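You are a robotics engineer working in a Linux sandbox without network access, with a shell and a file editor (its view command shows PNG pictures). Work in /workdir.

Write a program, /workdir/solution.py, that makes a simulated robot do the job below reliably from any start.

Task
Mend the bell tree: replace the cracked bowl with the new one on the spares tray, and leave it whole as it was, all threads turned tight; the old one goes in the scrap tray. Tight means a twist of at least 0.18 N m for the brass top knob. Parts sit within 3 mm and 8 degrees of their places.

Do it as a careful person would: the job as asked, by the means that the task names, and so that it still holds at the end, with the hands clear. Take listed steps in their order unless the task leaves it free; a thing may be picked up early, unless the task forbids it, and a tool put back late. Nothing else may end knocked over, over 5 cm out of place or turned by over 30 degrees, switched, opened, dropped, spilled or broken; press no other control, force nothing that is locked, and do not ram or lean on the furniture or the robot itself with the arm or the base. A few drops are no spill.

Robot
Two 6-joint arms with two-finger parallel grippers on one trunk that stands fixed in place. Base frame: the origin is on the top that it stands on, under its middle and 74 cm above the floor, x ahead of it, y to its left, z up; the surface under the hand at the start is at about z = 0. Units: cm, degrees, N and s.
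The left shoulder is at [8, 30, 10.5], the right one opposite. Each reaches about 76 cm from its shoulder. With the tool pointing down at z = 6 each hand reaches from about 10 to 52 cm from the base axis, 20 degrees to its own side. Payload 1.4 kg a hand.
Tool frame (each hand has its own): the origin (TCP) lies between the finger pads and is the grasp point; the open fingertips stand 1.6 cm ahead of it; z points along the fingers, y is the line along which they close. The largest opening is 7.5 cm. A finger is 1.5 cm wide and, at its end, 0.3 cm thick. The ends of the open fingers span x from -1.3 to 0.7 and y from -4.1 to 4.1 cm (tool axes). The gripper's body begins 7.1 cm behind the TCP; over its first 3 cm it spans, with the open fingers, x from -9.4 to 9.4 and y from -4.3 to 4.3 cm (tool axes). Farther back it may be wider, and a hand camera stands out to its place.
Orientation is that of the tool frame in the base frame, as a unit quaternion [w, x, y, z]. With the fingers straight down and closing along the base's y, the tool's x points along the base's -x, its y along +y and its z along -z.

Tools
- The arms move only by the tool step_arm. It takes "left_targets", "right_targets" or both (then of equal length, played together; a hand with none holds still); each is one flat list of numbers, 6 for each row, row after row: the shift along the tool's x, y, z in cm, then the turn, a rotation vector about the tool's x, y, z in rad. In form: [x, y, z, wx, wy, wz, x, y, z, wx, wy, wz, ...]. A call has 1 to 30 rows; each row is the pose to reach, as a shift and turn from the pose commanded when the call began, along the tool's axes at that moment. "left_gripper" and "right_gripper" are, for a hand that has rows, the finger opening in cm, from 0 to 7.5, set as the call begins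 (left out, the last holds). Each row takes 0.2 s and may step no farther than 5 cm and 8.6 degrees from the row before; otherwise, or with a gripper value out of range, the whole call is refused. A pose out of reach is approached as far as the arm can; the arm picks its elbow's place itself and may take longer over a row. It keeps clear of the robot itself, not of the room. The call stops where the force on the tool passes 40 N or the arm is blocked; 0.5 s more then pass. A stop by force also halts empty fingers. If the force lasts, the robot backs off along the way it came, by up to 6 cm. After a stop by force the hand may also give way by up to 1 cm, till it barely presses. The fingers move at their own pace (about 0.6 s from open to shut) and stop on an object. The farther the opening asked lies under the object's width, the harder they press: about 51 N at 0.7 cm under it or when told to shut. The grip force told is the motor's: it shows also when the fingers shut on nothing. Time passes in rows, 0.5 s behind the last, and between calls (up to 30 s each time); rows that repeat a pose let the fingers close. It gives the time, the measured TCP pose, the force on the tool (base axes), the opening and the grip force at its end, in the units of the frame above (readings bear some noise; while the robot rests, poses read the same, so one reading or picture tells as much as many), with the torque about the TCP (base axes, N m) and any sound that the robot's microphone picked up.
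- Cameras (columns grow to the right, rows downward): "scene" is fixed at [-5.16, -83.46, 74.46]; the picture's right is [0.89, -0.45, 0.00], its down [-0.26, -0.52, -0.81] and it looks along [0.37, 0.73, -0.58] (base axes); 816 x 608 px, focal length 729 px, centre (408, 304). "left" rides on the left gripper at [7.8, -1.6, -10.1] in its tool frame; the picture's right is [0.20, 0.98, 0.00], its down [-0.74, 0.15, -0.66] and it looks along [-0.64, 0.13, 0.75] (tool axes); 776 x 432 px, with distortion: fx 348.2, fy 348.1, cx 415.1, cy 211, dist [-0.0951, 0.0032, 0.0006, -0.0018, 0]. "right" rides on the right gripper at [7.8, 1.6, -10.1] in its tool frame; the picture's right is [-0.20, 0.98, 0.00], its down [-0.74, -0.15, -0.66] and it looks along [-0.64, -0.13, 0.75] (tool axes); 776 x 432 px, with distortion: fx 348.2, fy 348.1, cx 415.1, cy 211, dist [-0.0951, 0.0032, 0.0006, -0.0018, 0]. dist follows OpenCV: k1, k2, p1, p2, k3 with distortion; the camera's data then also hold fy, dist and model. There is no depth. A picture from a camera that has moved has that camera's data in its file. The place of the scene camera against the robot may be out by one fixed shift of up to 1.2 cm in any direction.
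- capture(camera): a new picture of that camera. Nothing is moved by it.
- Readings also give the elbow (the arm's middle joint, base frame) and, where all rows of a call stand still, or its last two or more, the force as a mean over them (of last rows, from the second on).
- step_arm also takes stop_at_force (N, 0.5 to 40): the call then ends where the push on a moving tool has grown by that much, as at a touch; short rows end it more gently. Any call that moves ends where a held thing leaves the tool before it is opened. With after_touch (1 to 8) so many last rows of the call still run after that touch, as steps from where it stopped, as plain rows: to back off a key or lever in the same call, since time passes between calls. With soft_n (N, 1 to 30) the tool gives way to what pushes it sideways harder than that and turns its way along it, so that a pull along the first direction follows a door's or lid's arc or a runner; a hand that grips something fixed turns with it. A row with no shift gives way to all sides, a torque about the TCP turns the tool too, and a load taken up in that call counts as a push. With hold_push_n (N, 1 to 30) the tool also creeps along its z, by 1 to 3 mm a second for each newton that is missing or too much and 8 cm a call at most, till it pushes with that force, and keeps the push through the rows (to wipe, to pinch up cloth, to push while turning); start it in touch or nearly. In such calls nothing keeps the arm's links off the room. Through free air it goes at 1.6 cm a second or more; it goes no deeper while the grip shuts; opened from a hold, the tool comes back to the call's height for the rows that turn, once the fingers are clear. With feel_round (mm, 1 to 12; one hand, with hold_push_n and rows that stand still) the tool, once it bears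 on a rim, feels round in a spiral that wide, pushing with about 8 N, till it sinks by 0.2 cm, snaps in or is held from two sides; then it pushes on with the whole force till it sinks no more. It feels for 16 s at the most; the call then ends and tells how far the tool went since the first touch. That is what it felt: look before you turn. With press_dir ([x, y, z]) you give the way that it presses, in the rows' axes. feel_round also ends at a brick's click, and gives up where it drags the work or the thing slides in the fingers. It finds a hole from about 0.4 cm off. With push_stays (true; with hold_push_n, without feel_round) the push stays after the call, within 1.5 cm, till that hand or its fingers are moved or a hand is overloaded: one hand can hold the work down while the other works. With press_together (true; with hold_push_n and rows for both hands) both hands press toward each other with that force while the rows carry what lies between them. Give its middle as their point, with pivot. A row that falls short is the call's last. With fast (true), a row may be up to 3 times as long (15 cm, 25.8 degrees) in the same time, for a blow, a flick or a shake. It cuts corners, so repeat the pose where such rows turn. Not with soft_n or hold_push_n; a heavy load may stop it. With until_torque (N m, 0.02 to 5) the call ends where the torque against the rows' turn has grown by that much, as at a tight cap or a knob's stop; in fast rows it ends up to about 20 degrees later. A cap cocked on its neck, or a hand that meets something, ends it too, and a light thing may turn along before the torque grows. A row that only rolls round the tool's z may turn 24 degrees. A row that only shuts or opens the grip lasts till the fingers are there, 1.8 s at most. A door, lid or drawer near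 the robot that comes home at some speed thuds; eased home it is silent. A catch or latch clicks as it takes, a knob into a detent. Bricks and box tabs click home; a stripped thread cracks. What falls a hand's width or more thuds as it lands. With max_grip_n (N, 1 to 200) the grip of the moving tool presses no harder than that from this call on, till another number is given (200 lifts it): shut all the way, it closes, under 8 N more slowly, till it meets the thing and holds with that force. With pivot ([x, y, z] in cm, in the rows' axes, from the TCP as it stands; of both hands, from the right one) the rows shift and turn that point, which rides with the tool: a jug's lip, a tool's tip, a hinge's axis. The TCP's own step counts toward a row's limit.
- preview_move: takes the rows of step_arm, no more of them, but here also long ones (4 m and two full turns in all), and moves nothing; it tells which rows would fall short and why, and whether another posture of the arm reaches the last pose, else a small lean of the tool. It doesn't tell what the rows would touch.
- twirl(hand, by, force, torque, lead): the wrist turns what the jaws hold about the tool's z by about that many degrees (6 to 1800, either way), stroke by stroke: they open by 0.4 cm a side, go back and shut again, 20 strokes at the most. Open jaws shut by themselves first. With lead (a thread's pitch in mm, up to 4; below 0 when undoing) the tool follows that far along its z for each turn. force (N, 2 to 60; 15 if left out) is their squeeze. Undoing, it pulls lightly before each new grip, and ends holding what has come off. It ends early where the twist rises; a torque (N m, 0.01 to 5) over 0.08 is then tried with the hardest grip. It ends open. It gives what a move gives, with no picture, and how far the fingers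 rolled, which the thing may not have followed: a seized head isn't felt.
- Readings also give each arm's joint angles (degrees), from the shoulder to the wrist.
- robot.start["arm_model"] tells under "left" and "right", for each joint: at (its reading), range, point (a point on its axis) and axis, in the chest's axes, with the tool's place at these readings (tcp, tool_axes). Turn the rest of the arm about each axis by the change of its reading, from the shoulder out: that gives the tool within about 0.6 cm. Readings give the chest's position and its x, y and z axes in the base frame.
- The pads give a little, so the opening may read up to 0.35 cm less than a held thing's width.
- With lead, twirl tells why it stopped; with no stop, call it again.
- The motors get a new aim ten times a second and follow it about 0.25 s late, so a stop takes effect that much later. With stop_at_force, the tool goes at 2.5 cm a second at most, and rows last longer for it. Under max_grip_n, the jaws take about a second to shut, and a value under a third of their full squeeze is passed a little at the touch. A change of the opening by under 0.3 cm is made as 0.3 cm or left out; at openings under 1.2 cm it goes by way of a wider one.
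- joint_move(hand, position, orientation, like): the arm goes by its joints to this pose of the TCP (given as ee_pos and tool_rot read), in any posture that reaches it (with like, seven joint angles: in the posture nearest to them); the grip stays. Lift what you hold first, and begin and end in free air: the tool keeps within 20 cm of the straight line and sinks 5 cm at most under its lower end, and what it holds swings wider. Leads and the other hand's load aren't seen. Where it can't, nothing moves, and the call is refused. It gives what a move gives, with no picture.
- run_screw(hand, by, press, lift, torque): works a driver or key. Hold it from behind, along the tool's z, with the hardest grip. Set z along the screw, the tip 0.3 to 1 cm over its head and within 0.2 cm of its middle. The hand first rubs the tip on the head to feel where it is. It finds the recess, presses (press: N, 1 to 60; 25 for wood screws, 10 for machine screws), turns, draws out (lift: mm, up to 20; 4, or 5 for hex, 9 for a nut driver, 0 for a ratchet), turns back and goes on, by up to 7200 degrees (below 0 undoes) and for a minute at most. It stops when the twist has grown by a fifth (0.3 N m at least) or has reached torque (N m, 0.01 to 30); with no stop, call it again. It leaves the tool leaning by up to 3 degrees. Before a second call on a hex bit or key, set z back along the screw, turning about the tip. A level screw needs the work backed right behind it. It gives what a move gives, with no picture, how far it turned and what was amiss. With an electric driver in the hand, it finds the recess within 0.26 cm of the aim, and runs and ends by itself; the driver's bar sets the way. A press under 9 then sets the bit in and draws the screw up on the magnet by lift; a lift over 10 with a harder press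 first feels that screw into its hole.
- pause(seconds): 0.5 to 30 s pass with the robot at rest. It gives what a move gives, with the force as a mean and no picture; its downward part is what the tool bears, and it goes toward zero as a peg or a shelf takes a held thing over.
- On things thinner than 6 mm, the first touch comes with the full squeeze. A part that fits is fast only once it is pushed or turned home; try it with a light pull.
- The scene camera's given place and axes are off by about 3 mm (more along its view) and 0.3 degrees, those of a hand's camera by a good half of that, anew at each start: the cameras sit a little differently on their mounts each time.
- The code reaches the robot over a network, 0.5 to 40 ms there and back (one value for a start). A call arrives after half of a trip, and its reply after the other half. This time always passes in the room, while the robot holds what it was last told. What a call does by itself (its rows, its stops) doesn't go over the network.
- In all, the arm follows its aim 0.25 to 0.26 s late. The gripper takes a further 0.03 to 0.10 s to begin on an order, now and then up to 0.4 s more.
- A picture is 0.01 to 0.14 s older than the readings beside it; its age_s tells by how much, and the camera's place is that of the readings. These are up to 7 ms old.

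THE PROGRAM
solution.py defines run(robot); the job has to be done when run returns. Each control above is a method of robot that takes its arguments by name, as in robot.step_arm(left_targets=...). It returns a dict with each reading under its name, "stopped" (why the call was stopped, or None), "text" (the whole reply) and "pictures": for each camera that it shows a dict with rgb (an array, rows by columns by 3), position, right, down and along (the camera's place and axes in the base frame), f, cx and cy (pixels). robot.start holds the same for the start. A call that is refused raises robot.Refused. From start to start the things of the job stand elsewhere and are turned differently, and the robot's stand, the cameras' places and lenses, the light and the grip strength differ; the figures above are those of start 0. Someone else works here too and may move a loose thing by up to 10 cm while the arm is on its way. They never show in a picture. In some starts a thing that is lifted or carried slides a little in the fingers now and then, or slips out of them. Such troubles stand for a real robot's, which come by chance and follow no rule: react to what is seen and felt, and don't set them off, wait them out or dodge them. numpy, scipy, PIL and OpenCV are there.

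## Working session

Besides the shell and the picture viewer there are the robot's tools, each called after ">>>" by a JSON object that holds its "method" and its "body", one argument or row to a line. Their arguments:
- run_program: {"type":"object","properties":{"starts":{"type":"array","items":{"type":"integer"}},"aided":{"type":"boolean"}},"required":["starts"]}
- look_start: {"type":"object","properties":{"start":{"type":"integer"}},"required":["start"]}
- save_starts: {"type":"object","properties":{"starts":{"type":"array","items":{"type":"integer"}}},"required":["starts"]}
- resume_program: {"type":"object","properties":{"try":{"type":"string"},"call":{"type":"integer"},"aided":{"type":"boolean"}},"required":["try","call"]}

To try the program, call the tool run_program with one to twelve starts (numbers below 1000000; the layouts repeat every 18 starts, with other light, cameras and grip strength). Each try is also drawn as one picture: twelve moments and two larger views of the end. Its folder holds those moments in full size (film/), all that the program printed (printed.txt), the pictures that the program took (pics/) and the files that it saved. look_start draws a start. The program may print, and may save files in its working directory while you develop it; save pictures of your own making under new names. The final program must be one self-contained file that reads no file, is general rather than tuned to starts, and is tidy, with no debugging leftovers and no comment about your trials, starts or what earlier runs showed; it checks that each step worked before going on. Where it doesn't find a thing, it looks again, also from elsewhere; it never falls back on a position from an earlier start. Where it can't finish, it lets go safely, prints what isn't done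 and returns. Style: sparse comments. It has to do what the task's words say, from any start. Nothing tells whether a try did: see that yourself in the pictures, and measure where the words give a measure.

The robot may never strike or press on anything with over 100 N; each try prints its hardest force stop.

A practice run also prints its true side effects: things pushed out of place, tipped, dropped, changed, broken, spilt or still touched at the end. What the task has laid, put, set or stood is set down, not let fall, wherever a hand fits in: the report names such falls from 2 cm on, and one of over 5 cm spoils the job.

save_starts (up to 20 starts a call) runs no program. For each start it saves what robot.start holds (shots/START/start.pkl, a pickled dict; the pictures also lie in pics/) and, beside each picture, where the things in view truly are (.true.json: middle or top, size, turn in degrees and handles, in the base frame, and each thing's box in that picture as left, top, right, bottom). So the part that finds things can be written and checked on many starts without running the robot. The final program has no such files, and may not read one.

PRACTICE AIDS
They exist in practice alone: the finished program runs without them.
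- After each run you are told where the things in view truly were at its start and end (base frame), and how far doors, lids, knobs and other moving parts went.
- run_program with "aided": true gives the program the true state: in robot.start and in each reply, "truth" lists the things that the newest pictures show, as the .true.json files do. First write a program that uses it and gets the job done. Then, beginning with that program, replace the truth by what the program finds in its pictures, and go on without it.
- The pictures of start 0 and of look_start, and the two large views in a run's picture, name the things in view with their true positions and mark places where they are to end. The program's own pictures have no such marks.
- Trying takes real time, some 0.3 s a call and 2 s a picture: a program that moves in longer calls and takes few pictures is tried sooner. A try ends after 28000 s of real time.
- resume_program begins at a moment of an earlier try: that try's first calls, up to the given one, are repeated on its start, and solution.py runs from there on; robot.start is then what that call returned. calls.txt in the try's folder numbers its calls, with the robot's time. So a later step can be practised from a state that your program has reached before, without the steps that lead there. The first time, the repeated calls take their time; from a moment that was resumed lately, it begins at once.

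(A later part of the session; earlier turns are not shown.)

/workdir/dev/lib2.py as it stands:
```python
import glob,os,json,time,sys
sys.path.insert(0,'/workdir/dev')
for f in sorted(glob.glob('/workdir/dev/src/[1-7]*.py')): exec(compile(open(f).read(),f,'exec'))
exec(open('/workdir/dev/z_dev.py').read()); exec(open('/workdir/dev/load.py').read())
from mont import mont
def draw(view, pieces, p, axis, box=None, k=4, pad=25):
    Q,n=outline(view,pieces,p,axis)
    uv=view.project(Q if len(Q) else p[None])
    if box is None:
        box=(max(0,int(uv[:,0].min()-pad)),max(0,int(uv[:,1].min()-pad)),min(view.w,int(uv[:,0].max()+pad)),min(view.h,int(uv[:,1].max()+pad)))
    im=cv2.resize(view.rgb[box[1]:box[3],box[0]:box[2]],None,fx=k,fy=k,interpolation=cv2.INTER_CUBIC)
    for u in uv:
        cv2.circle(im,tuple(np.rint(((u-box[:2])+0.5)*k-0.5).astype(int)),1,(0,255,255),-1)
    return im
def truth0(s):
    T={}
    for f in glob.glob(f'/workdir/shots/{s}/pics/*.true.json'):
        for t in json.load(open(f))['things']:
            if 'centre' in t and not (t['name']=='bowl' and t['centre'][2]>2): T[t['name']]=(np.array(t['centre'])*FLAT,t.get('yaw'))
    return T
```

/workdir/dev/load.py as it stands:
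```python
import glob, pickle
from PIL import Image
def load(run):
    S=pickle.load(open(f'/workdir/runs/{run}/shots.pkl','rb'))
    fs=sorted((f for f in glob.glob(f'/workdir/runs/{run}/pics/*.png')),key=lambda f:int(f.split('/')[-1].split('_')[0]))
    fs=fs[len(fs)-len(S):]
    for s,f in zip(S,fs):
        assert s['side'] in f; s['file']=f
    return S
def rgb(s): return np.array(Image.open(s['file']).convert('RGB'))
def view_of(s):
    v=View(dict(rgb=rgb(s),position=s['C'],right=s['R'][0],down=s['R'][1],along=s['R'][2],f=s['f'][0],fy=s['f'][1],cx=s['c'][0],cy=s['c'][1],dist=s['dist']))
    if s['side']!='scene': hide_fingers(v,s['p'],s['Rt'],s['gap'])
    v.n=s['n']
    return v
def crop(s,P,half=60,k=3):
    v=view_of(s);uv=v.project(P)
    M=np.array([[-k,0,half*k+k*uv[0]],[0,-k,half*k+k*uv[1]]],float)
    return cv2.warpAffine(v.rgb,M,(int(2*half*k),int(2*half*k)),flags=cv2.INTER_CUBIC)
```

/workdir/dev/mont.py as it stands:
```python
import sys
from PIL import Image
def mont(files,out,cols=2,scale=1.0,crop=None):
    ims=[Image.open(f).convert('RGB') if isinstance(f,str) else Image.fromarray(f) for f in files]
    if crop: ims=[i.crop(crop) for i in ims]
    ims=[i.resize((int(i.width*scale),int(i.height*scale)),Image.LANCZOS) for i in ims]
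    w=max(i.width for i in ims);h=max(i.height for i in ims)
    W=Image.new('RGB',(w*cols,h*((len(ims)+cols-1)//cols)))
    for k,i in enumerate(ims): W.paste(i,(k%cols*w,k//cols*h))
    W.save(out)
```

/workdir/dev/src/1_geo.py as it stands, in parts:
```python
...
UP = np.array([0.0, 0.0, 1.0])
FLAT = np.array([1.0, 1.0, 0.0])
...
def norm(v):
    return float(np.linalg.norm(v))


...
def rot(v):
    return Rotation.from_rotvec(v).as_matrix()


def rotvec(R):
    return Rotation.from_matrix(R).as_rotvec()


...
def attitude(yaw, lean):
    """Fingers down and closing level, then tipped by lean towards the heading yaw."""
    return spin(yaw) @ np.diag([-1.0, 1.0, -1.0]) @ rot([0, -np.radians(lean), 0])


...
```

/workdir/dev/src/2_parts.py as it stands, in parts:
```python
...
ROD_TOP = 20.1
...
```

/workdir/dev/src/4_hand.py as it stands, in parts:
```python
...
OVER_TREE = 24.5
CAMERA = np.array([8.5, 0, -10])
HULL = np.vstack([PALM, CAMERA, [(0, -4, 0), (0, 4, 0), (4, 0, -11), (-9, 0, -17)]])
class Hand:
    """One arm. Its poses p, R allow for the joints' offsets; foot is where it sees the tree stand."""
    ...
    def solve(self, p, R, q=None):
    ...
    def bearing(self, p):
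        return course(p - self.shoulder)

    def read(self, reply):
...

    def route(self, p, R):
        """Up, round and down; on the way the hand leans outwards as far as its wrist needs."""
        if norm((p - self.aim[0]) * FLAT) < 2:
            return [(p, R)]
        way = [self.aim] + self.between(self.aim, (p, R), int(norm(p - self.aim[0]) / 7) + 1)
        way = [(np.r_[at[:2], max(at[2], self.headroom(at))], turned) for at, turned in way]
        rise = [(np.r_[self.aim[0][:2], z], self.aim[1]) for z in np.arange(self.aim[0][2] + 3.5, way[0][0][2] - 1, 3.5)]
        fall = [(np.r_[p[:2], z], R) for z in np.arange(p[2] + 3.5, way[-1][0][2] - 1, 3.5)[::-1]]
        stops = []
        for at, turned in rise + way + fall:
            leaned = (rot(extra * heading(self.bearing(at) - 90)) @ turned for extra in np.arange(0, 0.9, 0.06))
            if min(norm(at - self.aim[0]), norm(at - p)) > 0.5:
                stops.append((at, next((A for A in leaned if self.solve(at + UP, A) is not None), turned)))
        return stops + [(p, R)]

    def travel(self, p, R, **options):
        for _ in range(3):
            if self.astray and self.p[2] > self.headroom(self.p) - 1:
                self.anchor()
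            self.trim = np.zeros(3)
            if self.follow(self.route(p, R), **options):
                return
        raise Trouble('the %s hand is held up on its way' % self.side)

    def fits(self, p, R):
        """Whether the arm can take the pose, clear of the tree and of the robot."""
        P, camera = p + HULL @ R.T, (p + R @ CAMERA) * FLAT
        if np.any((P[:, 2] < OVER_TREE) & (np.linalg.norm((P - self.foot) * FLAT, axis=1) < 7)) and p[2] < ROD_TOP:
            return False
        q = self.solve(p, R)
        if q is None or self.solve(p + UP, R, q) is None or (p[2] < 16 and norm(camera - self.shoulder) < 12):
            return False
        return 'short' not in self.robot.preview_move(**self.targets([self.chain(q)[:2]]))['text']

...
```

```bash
        return self.left.follow([self.left.aim] + self.swing(knob, foot, start, end, 20), swing=24, grip=4.2)

    def comes_away(self, z):
        """With the hand pulling on the knob: whether it has left the height z."""
        hand = self.left
        if hand.p[2] - z < 0.25:
            return False
        hand.shift(0.5 * UP, pace=0.3)
        DEV.log('rise', hand.p[2] - z)  #DEV
        return hand.p[2] - z > 0.65

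    def unscrew(self, knob):
        """Ends with the knob in the left hand, clear of the rod."""
        hand = self.left
        low, high = self.knob_range(knob)
        turns, foot = 0, None
        for _ in range(70):
            if foot is None:
                foot = self.reach_for(hand, knob, (low + high) / 2)
                hand.trim = np.zeros(3)
                self.regrip(knob, foot, (low + high) / 2, low)
            at, z = foot + min(0.1 * turns, 0.6) * UP, hand.p[2]
            pull = [grip_pose(at + 0.7 * UP, knob, high)] * 2 * int(turns > 4.2)
            done = hand.follow([hand.aim] + self.swing(knob, at, low, high, 13) + pull, swing=24, grip=0,
                               max_grip_n=GRIP if 0 < turns < 8 else 200)
            DEV.log('undo', turns, hand.p[2] - z, DEV.true('knob', 'stand'))  #DEV
            if not (done and abs(hand.gap - 2.5) < 0.3):
                hand.fingers(5, wait=2)
                foot = None
            elif pull and self.comes_away(z):
                hand.load = hand.R.T @ (at + (hand.p[2] - z) * UP - hand.p), hand.R.T @ UP
                hand.follow(self.swing(knob, at + 1.2 * UP, high, (low + high) / 2))
                return
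            else:
                turns += (high - low) / 360
                self.regrip(knob, foot + min(0.1 * turns, 0.6) * UP, high, low)
        raise Trouble('the knob does not come off')

    def twist(self):
        """The torque against screwing down, from the motors and from how far the wrist trails."""
        hand = self.left
        return (hand.torque[2] + 0.2 * np.degrees(rotvec(hand.R @ hand.aim[1].T)[2])) / 2

    def tighten(self, knob, foot, start, end, idle):
        """Turns in small steps with the hardest grip; tells whether the knob is tight, and the yaw reached."""
        hand = self.left
        hand.fingers(0, wait=2, max_grip_n=200)
        hard = 0
        for yaw in np.arange(start - 3, end, -3):
            if not hand.move(*grip_pose(foot, knob, yaw)):
                break
            DEV.log('tighten', yaw, self.twist() - idle, DEV.true('knob', 'stand'))  #DEV
            hard += max(self.twist() - idle - 0.2, 0)
            if hard > 0.3:
                return True, yaw
        return False, yaw

    def screw_down(self, knob, foot):
        """Starts with the knob held on the rod's end; False if it does not take the thread."""
        hand = self.left
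        low, high = self.knob_range(knob)
        middle = (low + high) / 2
        hand.move(hand.p - hand.trim, grip=4.2, wait=3)
        hand.trim = np.zeros(3)
        yaw, turns, twists = self.work_yaw(hand), 0, []
        while turns < 10:
            at = foot - min(0.1 * turns, 0.55) * UP
            self.regrip(knob, at, yaw, high)
            hand.fingers(0, wait=1, max_grip_n=GRIP)
            done = hand.follow(self.swing(knob, at - 0.15 * (turns < 1.5) * UP, high, low)[1:], until_torque=0.14)
            yaw = middle + course(spin(-middle) @ hand.R[:, 2])
            turns += max(high - yaw, 30) / 360
            DEV.log('do', turns, done, self.twist(), hand.p[2], DEV.true('knob', 'stand'))  #DEV
            idle = np.median(twists) if twists else 0.15
            if done and self.twist() < idle + 0.12:
                twists.append(self.twist())
                continue
            self.regrip(knob, at, yaw, middle + 25)
            tight, yaw = self.tighten(knob, at, middle + 25, middle - 20, idle)
            if tight:
                return True
        return False

    def put_knob_on(self, knob):
        hand = self.left
        for _ in range(4):
            if not hand.holds(knob):
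                self.pick_up(knob)
            try:
                foot = self.thread(knob, knob.seat + 0.6)
            except Lost:
                knob.place = hand.p * FLAT
                continue
            tight = self.screw_down(knob, foot)
            hand.move(hand.p, hand.R)
            hand.fingers(5, wait=4)
            hand.move(*grip_pose(hand.foot + (ROD_TOP + 2.5) * UP, knob, hand.bearing(hand.foot)))
            self.stack.append(knob)
            if tight and self.seated(knob):
                return
            self.unscrew(knob)
            self.stack.pop()
        raise Trouble('the knob does not screw down')

    # The job

    def survey(self):
        self.left.anchor()
        self.right.anchor()
        self.find_tree()
        self.calibrate(self.left, [(0, 2, 25.5, 34), (40, 2, 25, 40), (-45, 2, 25, 42), (-45, 11, 14, 35), (-15, 10, 16, 25)])
        self.spares = self.find_tray(self.left, SPARES_TRAY)
        self.spots = self.free_spots(6)
        self.calibrate(self.right, [(0, 14, 19, 42), (-35, 12, 15, 30), (0, 4, 25, 35)])
        self.scrap = self.find_tray(self.right, SCRAP_TRAY)
        self.watch()
        self.cracked = self.stack[1 + 2 * int(self.shine.argmin())]

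    def strip(self, part):
        try:
            try:
                if part.kind == 'knob':
                    self.unscrew(part)
                else:
                    self.take_off(self.left, part)
            finally:
                self.loose.append(self.stack.pop())
            self.lay_out(part, self.spots.pop())
        except Lost:
            part.place = self.left.p * FLAT
            self.find(part)

    def scrap_cracked(self):
        hand, part = self.right, self.cracked
        self.take_off(hand, part)
        self.stack.pop()
        for _ in range(4):
            spot = self.scrap.p + SCRAP_TRAY.floor * UP
            yaw = self.table_yaw(hand, spot, part)
            if yaw is None:
                break
            hand.travel(*grip_pose(spot + 4 * UP - 1.5 * heading(yaw), part, yaw))
            fit = fit_tray([self.fit_held(hand, part)], SCRAP_TRAY, self.scrap.p, 1)
            DEV.log('scrap', fit)  #DEV
            if fit.score > 0.25 and norm(fit.p - self.scrap.p) < 1.5:
                self.set_down(hand, part, spot)
                return self.watch()
            self.scrap = self.find_tray(hand, SCRAP_TRAY, self.scrap)
        raise Trouble('the scrap tray is out of reach')

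    def steps(self):
        yield 'looking the job over', self.survey
        while self.stack[-1] is not self.cracked:
            yield 'taking off ' + self.stack[-1].name, self.strip, self.stack[-1]
        yield 'scrapping the cracked bowl', self.scrap_cracked
        spare = make_stack()[len(self.stack)]
        spare.name = 'the new bowl'
        self.loose.append(spare)
        for part in self.loose[::-1]:
            yield 'putting on ' + part.name, self.put_knob_on if part.kind == 'knob' else self.put_on, part

    def withdraw(self):
        for hand in (self.left, self.right):
            hand.travel(hand.shoulder + [27, 0, 18], attitude(0, 20), grip=7.5)


def run(robot):
    robot = DEV.wrap(robot)  #DEV
    job = Mender(robot)
    for name, step, *args in job.steps():
        DEV.step(name)  #DEV
        try:
            step(*args)
        except (Trouble, Lost, robot.Refused) as trouble:
            DEV.log(traceback.format_exc())  #DEV
            print('Not done: %s, and all that follows (%s).' % (name, trouble))
            break
    else:
        print('The bell tree is mended.')
    DEV.step('end')  #DEV
    job.withdraw()
E
cat > build.sh <<'E'
cd /workdir/dev; cat src/[1-7]*.py z_dev.py $1 > ../solution.py
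E
cat > fake.py <<'E'
"""Crude offline stand-in for the robot: ideal kinematics, flat-colour pictures, no physics."""
import sys,json,glob,os
os.system('bash /workdir/dev/build.sh')
exec(compile(open('/workdir/solution.py').read(),'/workdir/solution.py','exec'))
os.makedirs('/tmp/fake',exist_ok=True)
class Fake:
    class Refused(Exception): pass
    def __init__(s,n,events=()):
        s.start=pickle.load(open(f'/workdir/shots/{n}/start.pkl','rb'));T={};s.events=list(events)
        for f in glob.glob(f'/workdir/shots/{n}/pics/*.true.json'):
            for t in json.load(open(f))['things']:
                if 'centre' in t and not (t['name']=='bowl' and t['centre'][2]>2): T[t['name']]=[np.array(t['centre'])*FLAT,t.get('yaw')]
        s.T=T;s.foot=T['bell tree stand'][0];s.t=0;s.n=0
        s.H={k:Hand(s,k) for k in ('left','right')};s.pose={k:h.told for k,h in s.H.items()};s.gap={k:7.5 for k in s.H};s.held={k:None for k in s.H};s.q={k:h.q for k,h in s.H.items()};s.sq={k:0 for k in s.H}
        s.cam={}
        for k,h in s.H.items():
            v=View(s.start['pictures'][k]);s.cam[k]=(h.told[1].T@(v.C-h.told[0]),v.R@h.told[1],h.mount)
        s.parts=make_stack()
        for p in s.parts: p.p=s.foot+p.seat*UP;p.a=UP;p.col=(200,150,40) if p.tint=='brass' else (130,40,35)
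        s.parts[7].col=(80,72,30);new=make_stack()[7];new.p=T['bowl'][0]+0.6*UP;new.a=UP;new.col=(200,150,40);new.name='new';s.knob=s.parts[-1];s.parts.append(new)
        s.turns=0;s.Tz=0;s.cmd=dict(s.pose)
    def reply(s,stopped=None,text=''):
        r=dict(stopped=stopped,text=text or (stopped or ''),time_s=round(s.t,1))
        for k in s.H:
            p,R=s.pose[k];r.update({k+'_ee_pos':p,k+'_tool_rot':np.roll(Rotation.from_matrix(R).as_quat(),1),k+'_joint angles':np.insert(np.degrees(s.q[k]),2,0),k+'_finger_gap':s.gap[k],k+'_finger_force':s.sq[k],k+'_torque':[0,0,s.Tz],k+'_contact_force':[0,0,0]})
        return r
    def rest(s,part):
        d=norm((part.p-s.foot)*FLAT)
        if d<0.7:
            if d>0.2 and part.p[2]+part.hole>19.7 and getattr(part,'off',0): return 20.1-part.hole
            return part.seat+(min(s.turns,5.5)*0.109 if part is s.knob else 0)
        for n,z in (('spares tray',.6),('scrap tray',.4)):
            if np.abs(spin(-s.T[n][1])@(part.p-s.T[n][0]))[:2].max()<5.5: return z
        return 2.4 if d<5 else 0
    def low(s,part): return min(surface(pc,part.p,part.a,24)[:,2].min() for pc in part.shape)
    def drop(s,k):
        part=s.held[k][0];s.held[k]=None
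        lim=dict(bowl=80,spacer=30,collar=60,knob=50)[part.kind];t=angle(part.a,UP);mid=part.p+part.a*part.height/2
        fall=s.low(part)-s.rest(part)
        part.a=UP if t<lim else -UP if t>180-lim or part.kind=='bowl' else unit(part.a*FLAT)
        part.p=mid-part.a*part.height/2
        if part.a[2]<-.9 and part.tint=='red': part.p=part.p+part.a*part.height;part.a=UP
        part.p[2]+=s.rest(part)-s.low(part)
        if fall>0.4: print('   fall',part.name,round(fall,1))
    def setgrip(s,k,g):
        p,R=s.pose[k]
        if s.held[k] and g>s.gap[k]: s.drop(k)
        if s.held[k]: return
        for part in s.parts:
            P=(np.vstack([surface(np.linspace(pc[0],pc[-1],2) if 0 else pc,part.p,part.a,24) for pc in part.shape]+[surface(np.array([(part.width/2,z) for z in np.linspace(0,part.height if part.tint=='red' else .8,6)]),part.p,part.a,24)])-p)@R
            m=(P[:,2]<1.6)&(P[:,2]>-1)&(P[:,0]<.7)&(P[:,0]>-.5-0.8*(1.6-P[:,2]))&(np.abs(P[:,1])<s.gap[k]/2+.1)
            if m.any() and np.ptp(P[m,1])>max(g,.5):
                part.p=part.p-R[:,1]*(P[m,1].max()+P[m,1].min())/2
                s.held[k]=(part,R.T@(part.p-p),R.T@part.a);s.gap[k]=np.ptp(P[m,1])-0.1;s.sq[k]=30;return
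        s.gap[k]=g;s.sq[k]=0
    def ik(s,k,p,R):
        h=s.H[k];q=h.solve(p,R,s.q[k]);c=p+R@CAMERA
        if (norm((c-h.shoulder)*FLAT)<9.5 and c[2]<14) or norm(c*FLAT)<6: return None
        return q
    def preview_move(s,**o):
        k=list(o)[0].split('_')[0];r=np.array(o[k+'_targets']).reshape(-1,6)[-1];p0,R0=s.cmd[k]
        return dict(text='ok' if s.ik(k,p0+R0@r[:3],R0@rot(r[3:])) is not None else 'short')
    def joint_move(s,hand,position,orientation,like):
        s.t+=.8;return s.reply()
    def step_arm(s,**o):
        k=[x for x in o if x.endswith('targets')][0].split('_')[0];rows=np.array(o[k+'_targets']).reshape(-1,6);p0,R0=s.cmd[k]
        assert len(rows)<=30
        f=3 if o.get('fast') else 1;prev=np.zeros(6)
        for r in rows:
            if norm(r[:3]-prev[:3])>5*f or np.degrees(norm(rotvec(rot(r[3:])@rot(prev[3:]).T)))>8.6*f: raise s.Refused('step')
            prev=r
        if k+'_gripper' in o: s.setgrip(k,o[k+'_gripper'])
        s.t+=.55;s.Tz=0
        for r in rows:
            s.t+=.2;p,R=p0+R0@r[:3],R0@rot(r[3:]);q=s.ik(k,p,R)
            if q is None: s.cmd[k]=s.pose[k];print('   OUT OF REACH',k,p,DEV.tag);return s.reply(text='out of reach')
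            s.cmd[k]=p,R;stop=None
            if s.held[k]:
                part,lp,la=s.held[k];was=part.p;part.p,part.a=p+R@lp,R@la;dz=max(0,s.rest(part)-s.low(part))
                if part.p[2]+part.hole>20.2: part.off=1
                elif part.p[2]+dz+part.hole<19.9: part.off=0
                if part is s.knob and norm(was-s.foot-19.2*UP)<.7:
                    d=rotvec(R@s.pose[k][1].T)[2]/2/np.pi;s.turns=np.clip(s.turns+d,0,5.6);s.Tz=(.3 if d<0 else 0)+(.4*(1-s.turns/.06) if s.turns<.06 else 0)+.4*(s.turns==0)
                    if s.turns<5.5: dz=s.rest(part)-part.p[2]
                    if 'until_torque' in o and s.turns<.02: stop='torque'
                p=p+dz*UP;part.p=part.p+dz*UP
            s.pose[k]=p,R;s.q[k]=q
            P=p+np.vstack([PALM,CAMERA,[(-.5,y*s.gap[k]/2,1.6) for y in (-1,1)]])@R.T
            top=max(x.p[2]+x.height for x in s.parts if norm((x.p-s.foot)*FLAT)<1 and not (s.held[k] and s.held[k][0] is x))
            d=np.linalg.norm((P-s.foot)*FLAT,axis=1)
            if np.any((P[:-2,2]<22.5)&(d[:-2]<4.5)) or np.any((P[-2:,2]<top-2.6)&(d[-2:]<2.4)) or P[:,2].min()<-.3: print('   HIT',k,p,DEV.tag)
            for e in s.events:
                if e(s,k): s.events.remove(e);stop=getattr(e,'stop',None);break
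            if stop: s.cmd[k]=s.pose[k];return s.reply(stop)
        return s.reply()
    def capture(s,camera):
        pic=dict(s.start['pictures'][camera]);s.n+=1
        if camera!='scene':
            p,R=s.pose[camera];c,A,m=s.cam[camera];A=A@R.T;pic.update(position=p+R@c,right=A[0],down=A[1],along=A[2])
        v=View(pic)
        if camera!='scene': v.C=v.C-R@m
        im=np.full((v.h,v.w,3),(120,125,120),np.uint8)
        def paint(P,col,line=True):
            if ((P-v.C)@v.R[2]).min()<1 or np.linalg.norm(v.ideal(P),axis=1).min()>1.75: return
            cv2.fillConvexPoly(im,cv2.convexHull(np.rint(np.clip(v.project(P),-3000,3000)*16).astype(np.int32)),col,cv2.LINE_AA,4)
        for g in grid(np.arange(-10,80,5),np.arange(-60,62,5)): paint(g+grid([0,5.2],[0,5.2]),(190,165,130))
        box=lambda n,h,zs:np.array([(x,y,z) for x in np.linspace(-h,h,5) for y in np.linspace(-h,h,5) for z in zs])@spin(s.T[n][1] or 0).T+s.T[n][0]
        paint(box('spares tray',6,(0,1.1)),(170,140,100));paint(box('spares tray',5.3,(.6,)),(60,100,70));paint(box('scrap tray',6,(0,2.5)),(180,50,45));paint(box('blue t-shirt',9,(0,4)),(50,110,140))
        L=[(surface(BASE[0],s.foot,UP),(30,28,25),999)]+[(surface(np.array([(.28,z),(.28,z+.5)]),s.foot,UP,20),(110,110,115),abs(z+.25-v.C[2])+1.3) for z in np.arange(2.6,20,.5)]
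        for part in s.parts:
            for i,pc in enumerate(part.shape):
                P=surface(pc,part.p,part.a);L.append((P,tuple(int(c*(1-.25*((s.parts.index(part)//2+i)%2))) for c in part.col),abs(P[:,2].mean()-v.C[2])+(1.2 if part.kind=='spacer' else 0)))
        for P,col,d in sorted(L,key=lambda x:-x[2]): paint(P,col)
        if camera!='scene':
            hide_fingers(v,p,R,s.gap[camera]);im[cv2.erode(v.hidden,np.ones((5,5)))>0]=(45,43,42)
        pic['rgb']=cv2.GaussianBlur(im,(0,0),.7)
        if SAVE: cv2.imwrite('/tmp/fake/%03d.png'%(s.n-1),pic['rgb'][...,::-1])
        return dict(pictures={camera:pic},text='')
    def report(s):
        bad=[(p.name,p.p.round(1)) for p in s.parts if p is not s.parts[7] and (norm(p.p-s.foot-p.seat*UP)>.3 or p.a[2]<.9)]
        print('  t',round(s.t),'calls',DEV.calls,'pics',s.n,'turns',round(s.turns,3),'scrap',(s.parts[7].p-s.T['scrap tray'][0]).round(1),'bad',bad)
SAVE=True
def go(n,events=()):
    global DEV
    os.chdir('/tmp/fake');DEV=Dev();DEV.f=open(f'log{n}.txt','w');DEV.dump=lambda:0
    r=Fake(n,events);t0=time.time();print('start',n)
    try: run(r)
    except Exception: traceback.print_exc()
    r.report();print('  real',round(time.time()-t0),flush=True)
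if __name__=='__main__':
    for n in sys.argv[1:]: go(int(n))
E
python3 fake.py 0; grep -v preview /tmp/fake/log0.txt | tail -30 | cut -c1-220
```

```text
start 0
Not done: looking the job over, and all that follows (the left hand cannot get to [22.1 21.  14. ]).
  t 15 calls 17 pics 5 turns 0 scrap [-7.7 28.4 11.2] bad [('new', array([26. , 25.8,  0.6]))]
  real 3
[8 5 2s]   fit tree [20.59  9.93 15.2 ] [-0.9  1. ] score 0.85 hue 0.86 sup 115.81
[8 5 2s] calib [-0.02  0.55 -0.38  1.07 -0.09  0.07] [20.3  10.26] 0.15
[10 7 2s]     mv l [18.36 10.74 25.  ] err [-0.  0.  0.] [-0. -0.  0.] F [0 0 0] Tz 0.0 gap 7.5 0.0 
[11 7 2s]   shot 3 left looking the job over
[11 7 2s]   fit tree [20.38 10.21 14.99] [-0.9 -0.9] score 0.86 hue 0.82 sup 106.07
[11 7 2s] calib [-0.12  0.43 -0.25  0.71 -0.56  0.19] [20.25 10.01] 0.7
[13 10 2s]     mv l [20.58 11.98 25.  ] err [-0.  0.  0.] [-0. -0. -0.] F [0 0 0] Tz 0.0 gap 7.5 0.0 
[14 10 2s]   shot 4 left looking the job over
[14 10 3s]   fit tree [20.33  9.96 15.11] [1.2 1.2] score 0.85 hue 0.82 sup 105.13
[14 10 3s] calib [ 0.03  0.26 -0.04  0.61 -0.01  0.1 ] [20.41 10.13] 1.01
[15 10 3s] Traceback (most recent call last):
  File "/workdir/solution.py", line 1258, in run
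    step(*args)
    ~~~~^^^^^^^
  File "/workdir/solution.py", line 1196, in survey
    self.calibrate(self.left, [(0, 2, 25.5, 34), (40, 2, 25, 40), (-45, 2, 25, 42), (-45, 11, 14, 35), (-15, 10, 16, 25)])
    ~~~~~~~~~~~~~~^^^^^^^^^^^^^^^^^^^^^^^^^^^^^^^^^^^^^^^^^^^^^^^^^^^^^^^^^^^^^^^^^^^^^^^^^^^^^^^^^^^^^^^^^^^^^^^^^^^^^^^^
  File "/workdir/solution.py", line 714, in calibrate
    hand.travel(p, R)
    ~~~~~~~~~~~^^^^^^
  File "/workdir/solution.py", line 603, in travel
    if self.follow(self.route(p, R), **options):
       ~~~~~~~~~~~^^^^^^^^^^^^^^^^^^^^^^^^^^^^^
  File "/workdir/solution.py", line 528, in follow
    raise Trouble('the %s hand cannot get to %s' % (self.side, np.round(stops[-1][0], 1)))
Trouble: the left hand cannot get to [22.1 21.  14. ]

[15 10 3s] == end []
[16 14 3s]     mv l [32.99 29.99 18.  ] err [-0.  0. -0.] [-0. -0. -0.] F [0 0 0] Tz 0.0 gap 7.5 0.0 
[17 15 3s]     mv r [ 32.99 -30.01  18.  ] err [-0.  0. -0.] [-0. -0. -0.] F [0 0 0] Tz 0.0 gap 7.5 0.0 
```

```bash
cd /workdir/dev; wc -l src/*; cat > t14.py <<'E'
exec(open('lib2.py').read())
rb=SimpleNamespace(start=pickle.load(open('../shots/0/start.pkl','rb')))
h=Hand(rb,'left')
for rel in (0,-45,70):
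  print('rel',rel,'min..max lean; rows z, cols r')
  for z in (2,6,10,14,18,22,25,27):
    row=[]
    for r in (12,14,16,18,20,24,28,34,40,46):
        ok=[l for l in range(-40,91,5) if h.solve(h.shoulder+[r,0,z],attitude(rel,l)) is not None]
        row.append('%3d..%2d'%(min(ok),max(ok)) if ok else '   -   ')
    print('%2d'%z,*row)
h.foot=np.array([20.4,10.1,0]);b=h.bearing(h.foot)
h.aim=(np.array([20.58,11.98,25.]),attitude(b-45,42))
for p,R in h.route(np.array([22.1,21,14.]),attitude(b-45,35)):
    q=h.solve(p,R);print(p,R[:,2],None if q is None else np.degrees(q))
E
python3 t14.py
```

```text
   69 src/1_geo.py
   52 src/2_parts.py
  296 src/3_vis.py
  212 src/4_hand.py
  637 src/5_job.py
 1266 total
rel 0 min..max lean; rows z, cols r
 2 -40..40 -40..45 -40..50 -40..50 -40..50 -35..55 -30..60 -20..75 -10..80   0..85
 6 -40..45 -40..50 -40..55 -35..60 -35..65 -25..65 -20..70 -15..80  -5..85   5..90
10 -25..50 -25..55 -25..60 -25..65 -20..70 -15..75 -15..75  -5..85   0..90  10..90
14  -5..55  -5..60 -10..65 -10..70 -10..75  -5..85  -5..85   0..90  10..90  15..90
18  15..65  10..70   5..70   5..75   5..80   5..90   5..90  10..90  15..90  20..90
22  25..70  25..75  20..80  20..80  15..85  15..90  15..90  15..90  20..90  30..90
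25  35..80  30..80  30..85  25..90  25..90  20..90  20..90  25..90  25..90  35..90
27  40..80  35..85  35..90  30..90  30..90  25..90  25..90  25..90  30..90  35..90
rel -45 min..max lean; rows z, cols r
 2 -40..50 -40..60 -40..65 -40..70 -40..75 -40..85 -40..85 -25..85 -15..85   0..90
 6 -40..50 -40..60 -40..65 -40..70 -40..75 -35..85 -30..85 -20..85 -10..90   5..90
10 -30..45 -30..55 -30..65 -30..70 -30..75 -25..85 -20..90 -10..90   0..90  10..90
14  -5..35 -10..45 -10..60 -10..70 -10..75 -10..85 -10..90   0..90  10..90  20..90
18    -     15..35  10..50   5..60   5..70   5..85   5..90  10..90  15..90  25..90
22    -       -       -     30..50  25..65  20..85  20..90  20..90  25..90  35..90
25    -       -       -       -     40..55  30..85  30..90  30..90  35..90  45..90
27    -       -       -       -       -     40..85  35..90  35..90  40..90  45..90
rel 70 min..max lean; rows z, cols r
 2 -40..40 -40..45 -40..50 -40..50 -40..55 -40..60 -40..70 -40..75 -30..80 -10..85
 6 -40..40 -40..45 -40..50 -40..50 -40..55 -40..60 -40..70 -35..75 -25..80   0..85
10 -40..35 -40..45 -40..50 -40..50 -40..55 -40..60 -35..70 -25..75 -10..80  15..85
14   0..20 -10..30 -15..35 -20..45 -20..50 -20..60 -15..65 -10..75  10..80  30..85
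18    -       -       -       -     15..30   5..45   5..55  15..70  30..75  50..85
22    -       -       -       -       -       -       -       -       -       -   
25    -       -       -       -       -       -       -       -       -       -   
27    -       -       -       -       -       -       -       -       -       -   
[21.6  15.06 24.5 ] [-0.   -0.72 -0.69] [ 21.82 -25.15 101.51  82.53  47.85 -72.27]
[22.1 18.1 24.5] [ 0.12 -0.76 -0.64] [  9.67 -31.51 106.38  84.38  43.58 -86.95]
[22.1  21.   24.47] [-0.09 -0.57 -0.82] None
[22.1 21.  21. ] [ 0.19 -0.72 -0.67] [  0.01 -36.2  116.04  84.57  43.87 -99.79]
[22.1 21.  17.5] [ 0.03 -0.64 -0.77] [  6.79 -28.77 117.13  83.54  51.11 -92.52]
[22.1 21.  14. ] [-0.09 -0.57 -0.82] [ 10.39 -21.98 119.92  81.14  55.01 -88.41]
```

```bash
cd /workdir/dev; python3 - <<'E'
s=open('src/4_hand.py').read()
a=s.index("        stops = []\n");b=s.index("    def travel(")
s=s[:a]+'''        stops = [self.eased(*pose) for pose in rise + way + fall if min(norm(pose[0] - self.aim[0]), norm(pose[0] - p)) > 0.5]
        return stops + [(p, R)]

'''+s[b:]
s=s.replace('''    def route(self, p, R):
        """Up, round and down; on the way the hand leans outwards as far as its wrist needs."""
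''','''    def clear(self, p, R):
        P = p + HULL @ R.T
        return p[2] > ROD_TOP + 3 or np.all((P[:, 2] > OVER_TREE) | (np.linalg.norm((P - self.foot) * FLAT, axis=1) > 7))

    def eased(self, p, R):
        """The pose, with the hand turned to point outwards as far as the wrist or the tree demand."""
        turn = rotvec(attitude(self.bearing(p), 42) @ R.T)
        for k in np.linspace(0, 1, 9):
            A = rot(k * turn) @ R
            if self.solve(p + 1.5 * UP, A) is not None and (self.foot is None or self.clear(p, A)):
                break
        return p, A

    def route(self, p, R):
''')
a=s.index("        P, camera = p + HULL");b=s.index("        return 'short'")
s=s[:a]+'''        camera = (p + R @ CAMERA) * FLAT
        if (p[2] < ROD_TOP and not self.clear(p, R)) or (p[2] < 16 and norm(camera - self.shoulder) < 12):
            return False
        q = self.solve(p, R)
        if q is None or self.solve(p + UP, R, q) is None:
            return False
'''+s[b:]
open('src/4_hand.py','w').write(s)
E
python3 fake.py 0; grep -v preview /tmp/fake/log0.txt | tail -30 | cut -c1-220
```

```text
start 0
Not done: taking off bowl 6, and all that follows (bowl 6 does not come off).
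  t 204 calls 151 pics 34 turns 5.6 scrap [-7.7 28.4 11.2] bad [('the collar', array([19.1, 51.8,  0. ])), ('the knob', array([10.4, 55. , -0.1])), ('new', array([26. , 25.8,  0.6]))]
  real 10
[137 189 9s]   fit tree [20.46 10.14 16.21] [ 0.7 -1. ] score 0.76 hue 0.78 sup 71.98
[138 190 9s]     mv l [20.21 10.38 18.25] err [-0.  0. -0.] [-0. -0. -0.] F [0 0 0] Tz 0.0 gap 6.6 0.0 
[139 190 9s]   shot 31 left taking off bowl 6
[139 190 9s]   fit tree [20.52 10.05 16.1 ] [-0.3 -0.3] score 0.8 hue 0.88 sup 181.15
[140 190 9s]     mv l [20.27 10.29 17.91] err [-0.  0.  0.] [-0. -0.  0.] F [0 0 0] Tz 0.0 gap 6.6 0.0 
[141 192 9s]     mv l [20.27 10.29 17.91] err [-0.  0.  0.] [-0. -0.  0.] F [0 0 0] Tz 0.0 gap 1.4 30.0 
[142 193 9s]     mv l [20.27 10.29 17.91] err [-0.  0.  0.] [-0. -0.  0.] F [0 0 0] Tz 0.0 gap 6.6 0.0 
[143 194 9s]     mv l [20.27 10.36 23.91] err [ 0.  0. -0.] [-0. -0. -0.] F [0 0 0] Tz 0.0 gap 6.6 0.0 
[144 194 9s]   shot 32 left taking off bowl 6
[144 194 9s]   fit tree [20.46 10.14 16.21] [ 0.7 -1. ] score 0.76 hue 0.78 sup 71.98
[145 195 9s]     mv l [20.21 10.38 18.25] err [-0.  0. -0.] [-0. -0. -0.] F [0 0 0] Tz 0.0 gap 6.6 0.0 
[146 195 9s]   shot 33 left taking off bowl 6
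[146 195 10s]   fit tree [20.52 10.05 16.1 ] [-0.3 -0.3] score 0.8 hue 0.88 sup 181.19
[147 196 10s]     mv l [20.27 10.29 17.91] err [-0.  0.  0.] [-0. -0.  0.] F [0 0 0] Tz 0.0 gap 6.6 0.0 
[148 197 10s]     mv l [20.27 10.29 17.91] err [-0.  0.  0.] [-0. -0.  0.] F [0 0 0] Tz 0.0 gap 1.4 30.0 
[149 198 10s]     mv l [20.27 10.29 17.91] err [-0.  0.  0.] [-0. -0.  0.] F [0 0 0] Tz 0.0 gap 6.6 0.0 
[149 198 10s] Traceback (most recent call last):
  File "/workdir/solution.py", line 1266, in run
    step(*args)
    ~~~~^^^^^^^
  File "/workdir/solution.py", line 1218, in strip
    self.take_off(self.left, part)
    ~~~~~~~~~~~~~^^^^^^^^^^^^^^^^^
  File "/workdir/solution.py", line 954, in take_off
    raise Trouble('%s does not come off' % part.name)
Trouble: bowl 6 does not come off

[149 198 10s] == end []
[150 201 10s]     mv l [32.99 29.99 18.  ] err [-0. -0. -0.] [-0. -0. -0.] F [0 0 0] Tz 0.0 gap 7.5 0.0 
[151 204 10s]     mv r [ 32.99 -30.01  18.  ] err [-0.  0. -0.] [ 0. -0.  0.] F [0 0 0] Tz 0.0 gap 7.5 0.0 
```

```bash
cd /workdir/dev; python3 - <<'E'
s=open('fake.py').read()
s=s.replace("""        for part in s.parts:
            P=(np.vstack""","""        for part in sorted(s.parts,key=lambda x:-x.width):
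            P=(np.vstack""")
open('fake.py','w').write(s)
E
(python3 fake.py 0 1 2 3 4 5 6 7 8 > /tmp/a.txt 2>&1 &  python3 fake.py 9 10 11 12 13 14 15 16 17 > /tmp/b.txt 2>&1; wait); cat /tmp/a.txt /tmp/b.txt | cut -c1-200 | uniq -c | head -90
```

```text
      1 start 0
      1 Not done: taking off spacer 6, and all that follows (the left hand cannot get to [26.  27.  26.5]).
      1   t 196 calls 136 pics 31 turns 5.6 scrap [-7.7 28.4 11.2] bad [('bowl 6', array([39.2, 32.9, -0. ])), ('the collar', array([19.1, 51.8,  0. ])), ('the knob', array([10.4, 55. , -0.1])), ('new', array
      1   real 10
      1 start 1
      1 Not done: taking off spacer 6, and all that follows (the left hand cannot get to [26.  27.  26.5]).
      1   t 200 calls 134 pics 32 turns 5.6 scrap [-6.6 26.4 11.2] bad [('bowl 6', array([22.3, 49.4, -0. ])), ('the collar', array([39.3, 32.9,  0. ])), ('the knob', array([14.2, 54. , -0.1])), ('new', array
      1   real 10
      1 start 2
      1 Not done: taking off spacer 6, and all that follows (the left hand cannot get to [26.  27.  26.5]).
      1   t 195 calls 134 pics 32 turns 5.6 scrap [-5.6 23.4 11.2] bad [('bowl 6', array([22.3, 49.4, -0. ])), ('the collar', array([38.8, 36.4,  0. ])), ('the knob', array([14.2, 54. , -0.1])), ('new', array
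      1   real 13
      1 start 3
      1 Not done: taking off spacer 5, and all that follows (the left hand cannot get to [26.  27.  26.5]).
      1   t 238 calls 167 pics 43 turns 5.6 scrap [-4.  16.9 11.2] bad [('bowl 5', array([39.3, 29.4, -0. ])), ('spacer 6', array([22.4, 49.5,  0. ])), ('bowl 6', array([14.2, 54. , -0. ])), ('the collar', ar
      1   real 13
      1 start 4
      1 Not done: taking off spacer 5, and all that follows (the left hand cannot get to [26.  27.  26.5]).
      1   t 228 calls 159 pics 39 turns 5.6 scrap [-3.5 23.1 11.2] bad [('bowl 5', array([20.2, 51. , -0. ])), ('spacer 6', array([11.7, 54.8,  0. ])), ('bowl 6', array([36.7, 43. , -0. ])), ('the collar', ar
      1   real 11
      1 start 5
      1 Not done: taking off spacer 6, and all that follows (the left hand cannot get to [26.  27.  26.5]).
      1   t 190 calls 130 pics 28 turns 5.554 scrap [-12.2  26.4  11.2] bad [('bowl 6', array([ 5.1, 55.2, -0. ])), ('the collar', array([37.3, 41.4,  0. ])), ('the knob', array([33.2, 49.1, -0.1])), ('new', 
      1   real 9
      1 start 6
      1 Not done: taking off spacer 5, and all that follows (the left hand cannot get to [26.  27.  26.5]).
      1   t 221 calls 164 pics 42 turns 5.6 scrap [-0.5 25.2 11.2] bad [('bowl 5', array([38.8, 24.2, -0. ])), ('spacer 6', array([26.9, 44.6,  0. ])), ('bowl 6', array([39.2, 32.9, -0. ])), ('the collar', ar
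      1   real 17
      1 start 7
      1 Not done: taking off spacer 5, and all that follows (the left hand cannot get to [26.  27.  26.5]).
      1   t 229 calls 160 pics 40 turns 5.6 scrap [-5.8 18.7 11.2] bad [('bowl 5', array([22.3, 49.4, -0. ])), ('spacer 6', array([14.3, 54.1,  0. ])), ('bowl 6', array([37.9, 39.8, -0. ])), ('the collar', ar
      1   real 11
      1 start 8
      1 Not done: taking off spacer 5, and all that follows (the left hand cannot get to [26.  27.  26.5]).
      1   t 233 calls 161 pics 40 turns 5.6 scrap [-11.7  19.   11.2] bad [('bowl 5', array([24.2, 47.6, -0. ])), ('spacer 6', array([16.8, 53.1,  0. ])), ('bowl 6', array([38.7, 36.3, -0. ])), ('the collar',
      1   real 11
      1 start 9
      1 Not done: taking off spacer 5, and all that follows (the left hand cannot get to [26.  27.  26.5]).
      1   t 232 calls 161 pics 38 turns 5.6 scrap [-3.2 24.3 11.2] bad [('bowl 5', array([39.3, 29.4, -0. ])), ('spacer 6', array([18. , 52.5,  0. ])), ('bowl 6', array([ 9.1, 55.1, -0. ])), ('the collar', ar
      1   real 11
      1 start 10
      1 Not done: taking off spacer 5, and all that follows (the left hand cannot get to [26.  27.  26.5]).
      1   t 225 calls 166 pics 42 turns 5.6 scrap [-4.2 21.7 11.2] bad [('bowl 5', array([27.5, 43.4, -0. ])), ('spacer 6', array([39.3, 32.9,  0. ])), ('bowl 6', array([21.3, 50.2, -0. ])), ('the collar', ar
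      1   real 20
      1 start 11
      1 Not done: taking off spacer 5, and all that follows (the left hand cannot get to [26.  27.  26.5]).
      1   t 233 calls 161 pics 40 turns 5.6 scrap [-7.6 20.8 11.2] bad [('bowl 5', array([22.3, 49.4, -0. ])), ('spacer 6', array([14.3, 54.1,  0. ])), ('bowl 6', array([37.3, 41.4, -0. ])), ('the collar', ar
      1   real 12
      1 start 12
      1 Not done: taking off spacer 6, and all that follows (spacer 6 is not to be seen on the tree).
      1   t 196 calls 144 pics 37 turns 5.6 scrap [-9.1 17.2 11.2] bad [('bowl 6', array([34.3, 47.7, -0. ])), ('the collar', array([47.4, 29.3,  0. ])), ('the knob', array([46.6, 37.9, -0.1])), ('new', array
      1   real 11
      1 start 13
      1 Not done: taking off spacer 6, and all that follows (the left hand cannot get to [26.  27.  26.5]).
      1   t 194 calls 133 pics 32 turns 5.6 scrap [-8.1 21.7 11.2] bad [('bowl 6', array([39.3, 31.2, -0. ])), ('the collar', array([15.5, 53.6,  0. ])), ('the knob', array([37.9, 39.8, -0.1])), ('new', array
      1   real 10
      1 start 14
      1 Not done: taking off spacer 5, and all that follows (the left hand cannot get to [26.  27.  26.5]).
      1   t 233 calls 167 pics 41 turns 5.6 scrap [ 1.3 21.9 11.2] bad [('bowl 5', array([23.3, 48.5, -0. ])), ('spacer 6', array([15.5, 53.6,  0. ])), ('bowl 6', array([38.3, 38. , -0. ])), ('the collar', ar
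      1   real 14
      1 start 15
      1 Not done: taking off spacer 5, and all that follows (the left hand cannot get to [26.  27.  26.5]).
      1   t 228 calls 164 pics 42 turns 5.6 scrap [-2.5 20.6 11.2] bad [('bowl 5', array([22.3, 49.4, -0. ])), ('spacer 6', array([14.3, 54.1,  0. ])), ('bowl 6', array([37.3, 41.4, -0. ])), ('the collar', ar
      1   real 12
      1 start 16
      1 Not done: taking off spacer 5, and all that follows (the left hand cannot get to [26.  27.  26.5]).
      1   t 238 calls 170 pics 43 turns 5.6 scrap [-1.6 16.8 11.2] bad [('bowl 5', array([29.3, 39.9, -0. ])), ('spacer 6', array([39. , 24.2,  0. ])), ('bowl 6', array([24.2, 47.6, -0. ])), ('the collar', ar
      1   real 12
      1 start 17
      1 Not done: taking off spacer 5, and all that follows (the left hand cannot get to [26.  27.  26.5]).
      1   t 226 calls 164 pics 42 turns 5.6 scrap [-4.9 18.7 11.2] bad [('bowl 5', array([38.8, 24.2, -0. ])), ('spacer 6', array([24.3, 47.7,  0. ])), ('bowl 6', array([39.2, 32.9, -0. ])), ('the collar', ar
      1   real 12
```

```bash
cd /workdir/dev; python3 fake.py 0 >/dev/null; grep -v preview /tmp/fake/log0.txt | grep -A8 "== taking off spacer 6" | cut -c1-200; python3 -c "
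exec(open('lib2.py').read())
mont(['/tmp/fake/%03d.png'%i for i in (6,8,9,26,28,29)],'../pics/z.png',3,0.7)"
```

```text
[128 186 12s] == taking off spacer 6 []
[129 189 12s]     mv l [20.27 10.36 24.56] err [-0. -0. -0.] [-0. -0. -0.] F [0 0 0] Tz 0.0 gap 4.1 0.0 
[130 189 12s]   shot 28 left taking off spacer 6
[130 189 12s]   fit tree [20.32 10.25 15.71] [ 0.  -0.5] score 0.8 hue 0.24 sup 70.49
[131 190 12s]     mv l [20.02 10.6  24.56] err [ 0.  0. -0.] [-0.  0. -0.] F [0 0 0] Tz 0.0 gap 4.1 0.0 
[132 190 13s]   shot 29 scene taking off spacer 6
[133 190 13s]     mv l [18.06 11.52 26.5 ] err [-0. -0. -0.] [-0. -0.  0.] F [0 0 0] Tz 0.0 gap 4.1 0.0 
[134 190 13s]   shot 30 left taking off spacer 6
[134 190 14s]   fit tree [20.27 10.4  15.31] [-0.2 -0.2] score 0.81 hue 0.24 sup 60.21
```

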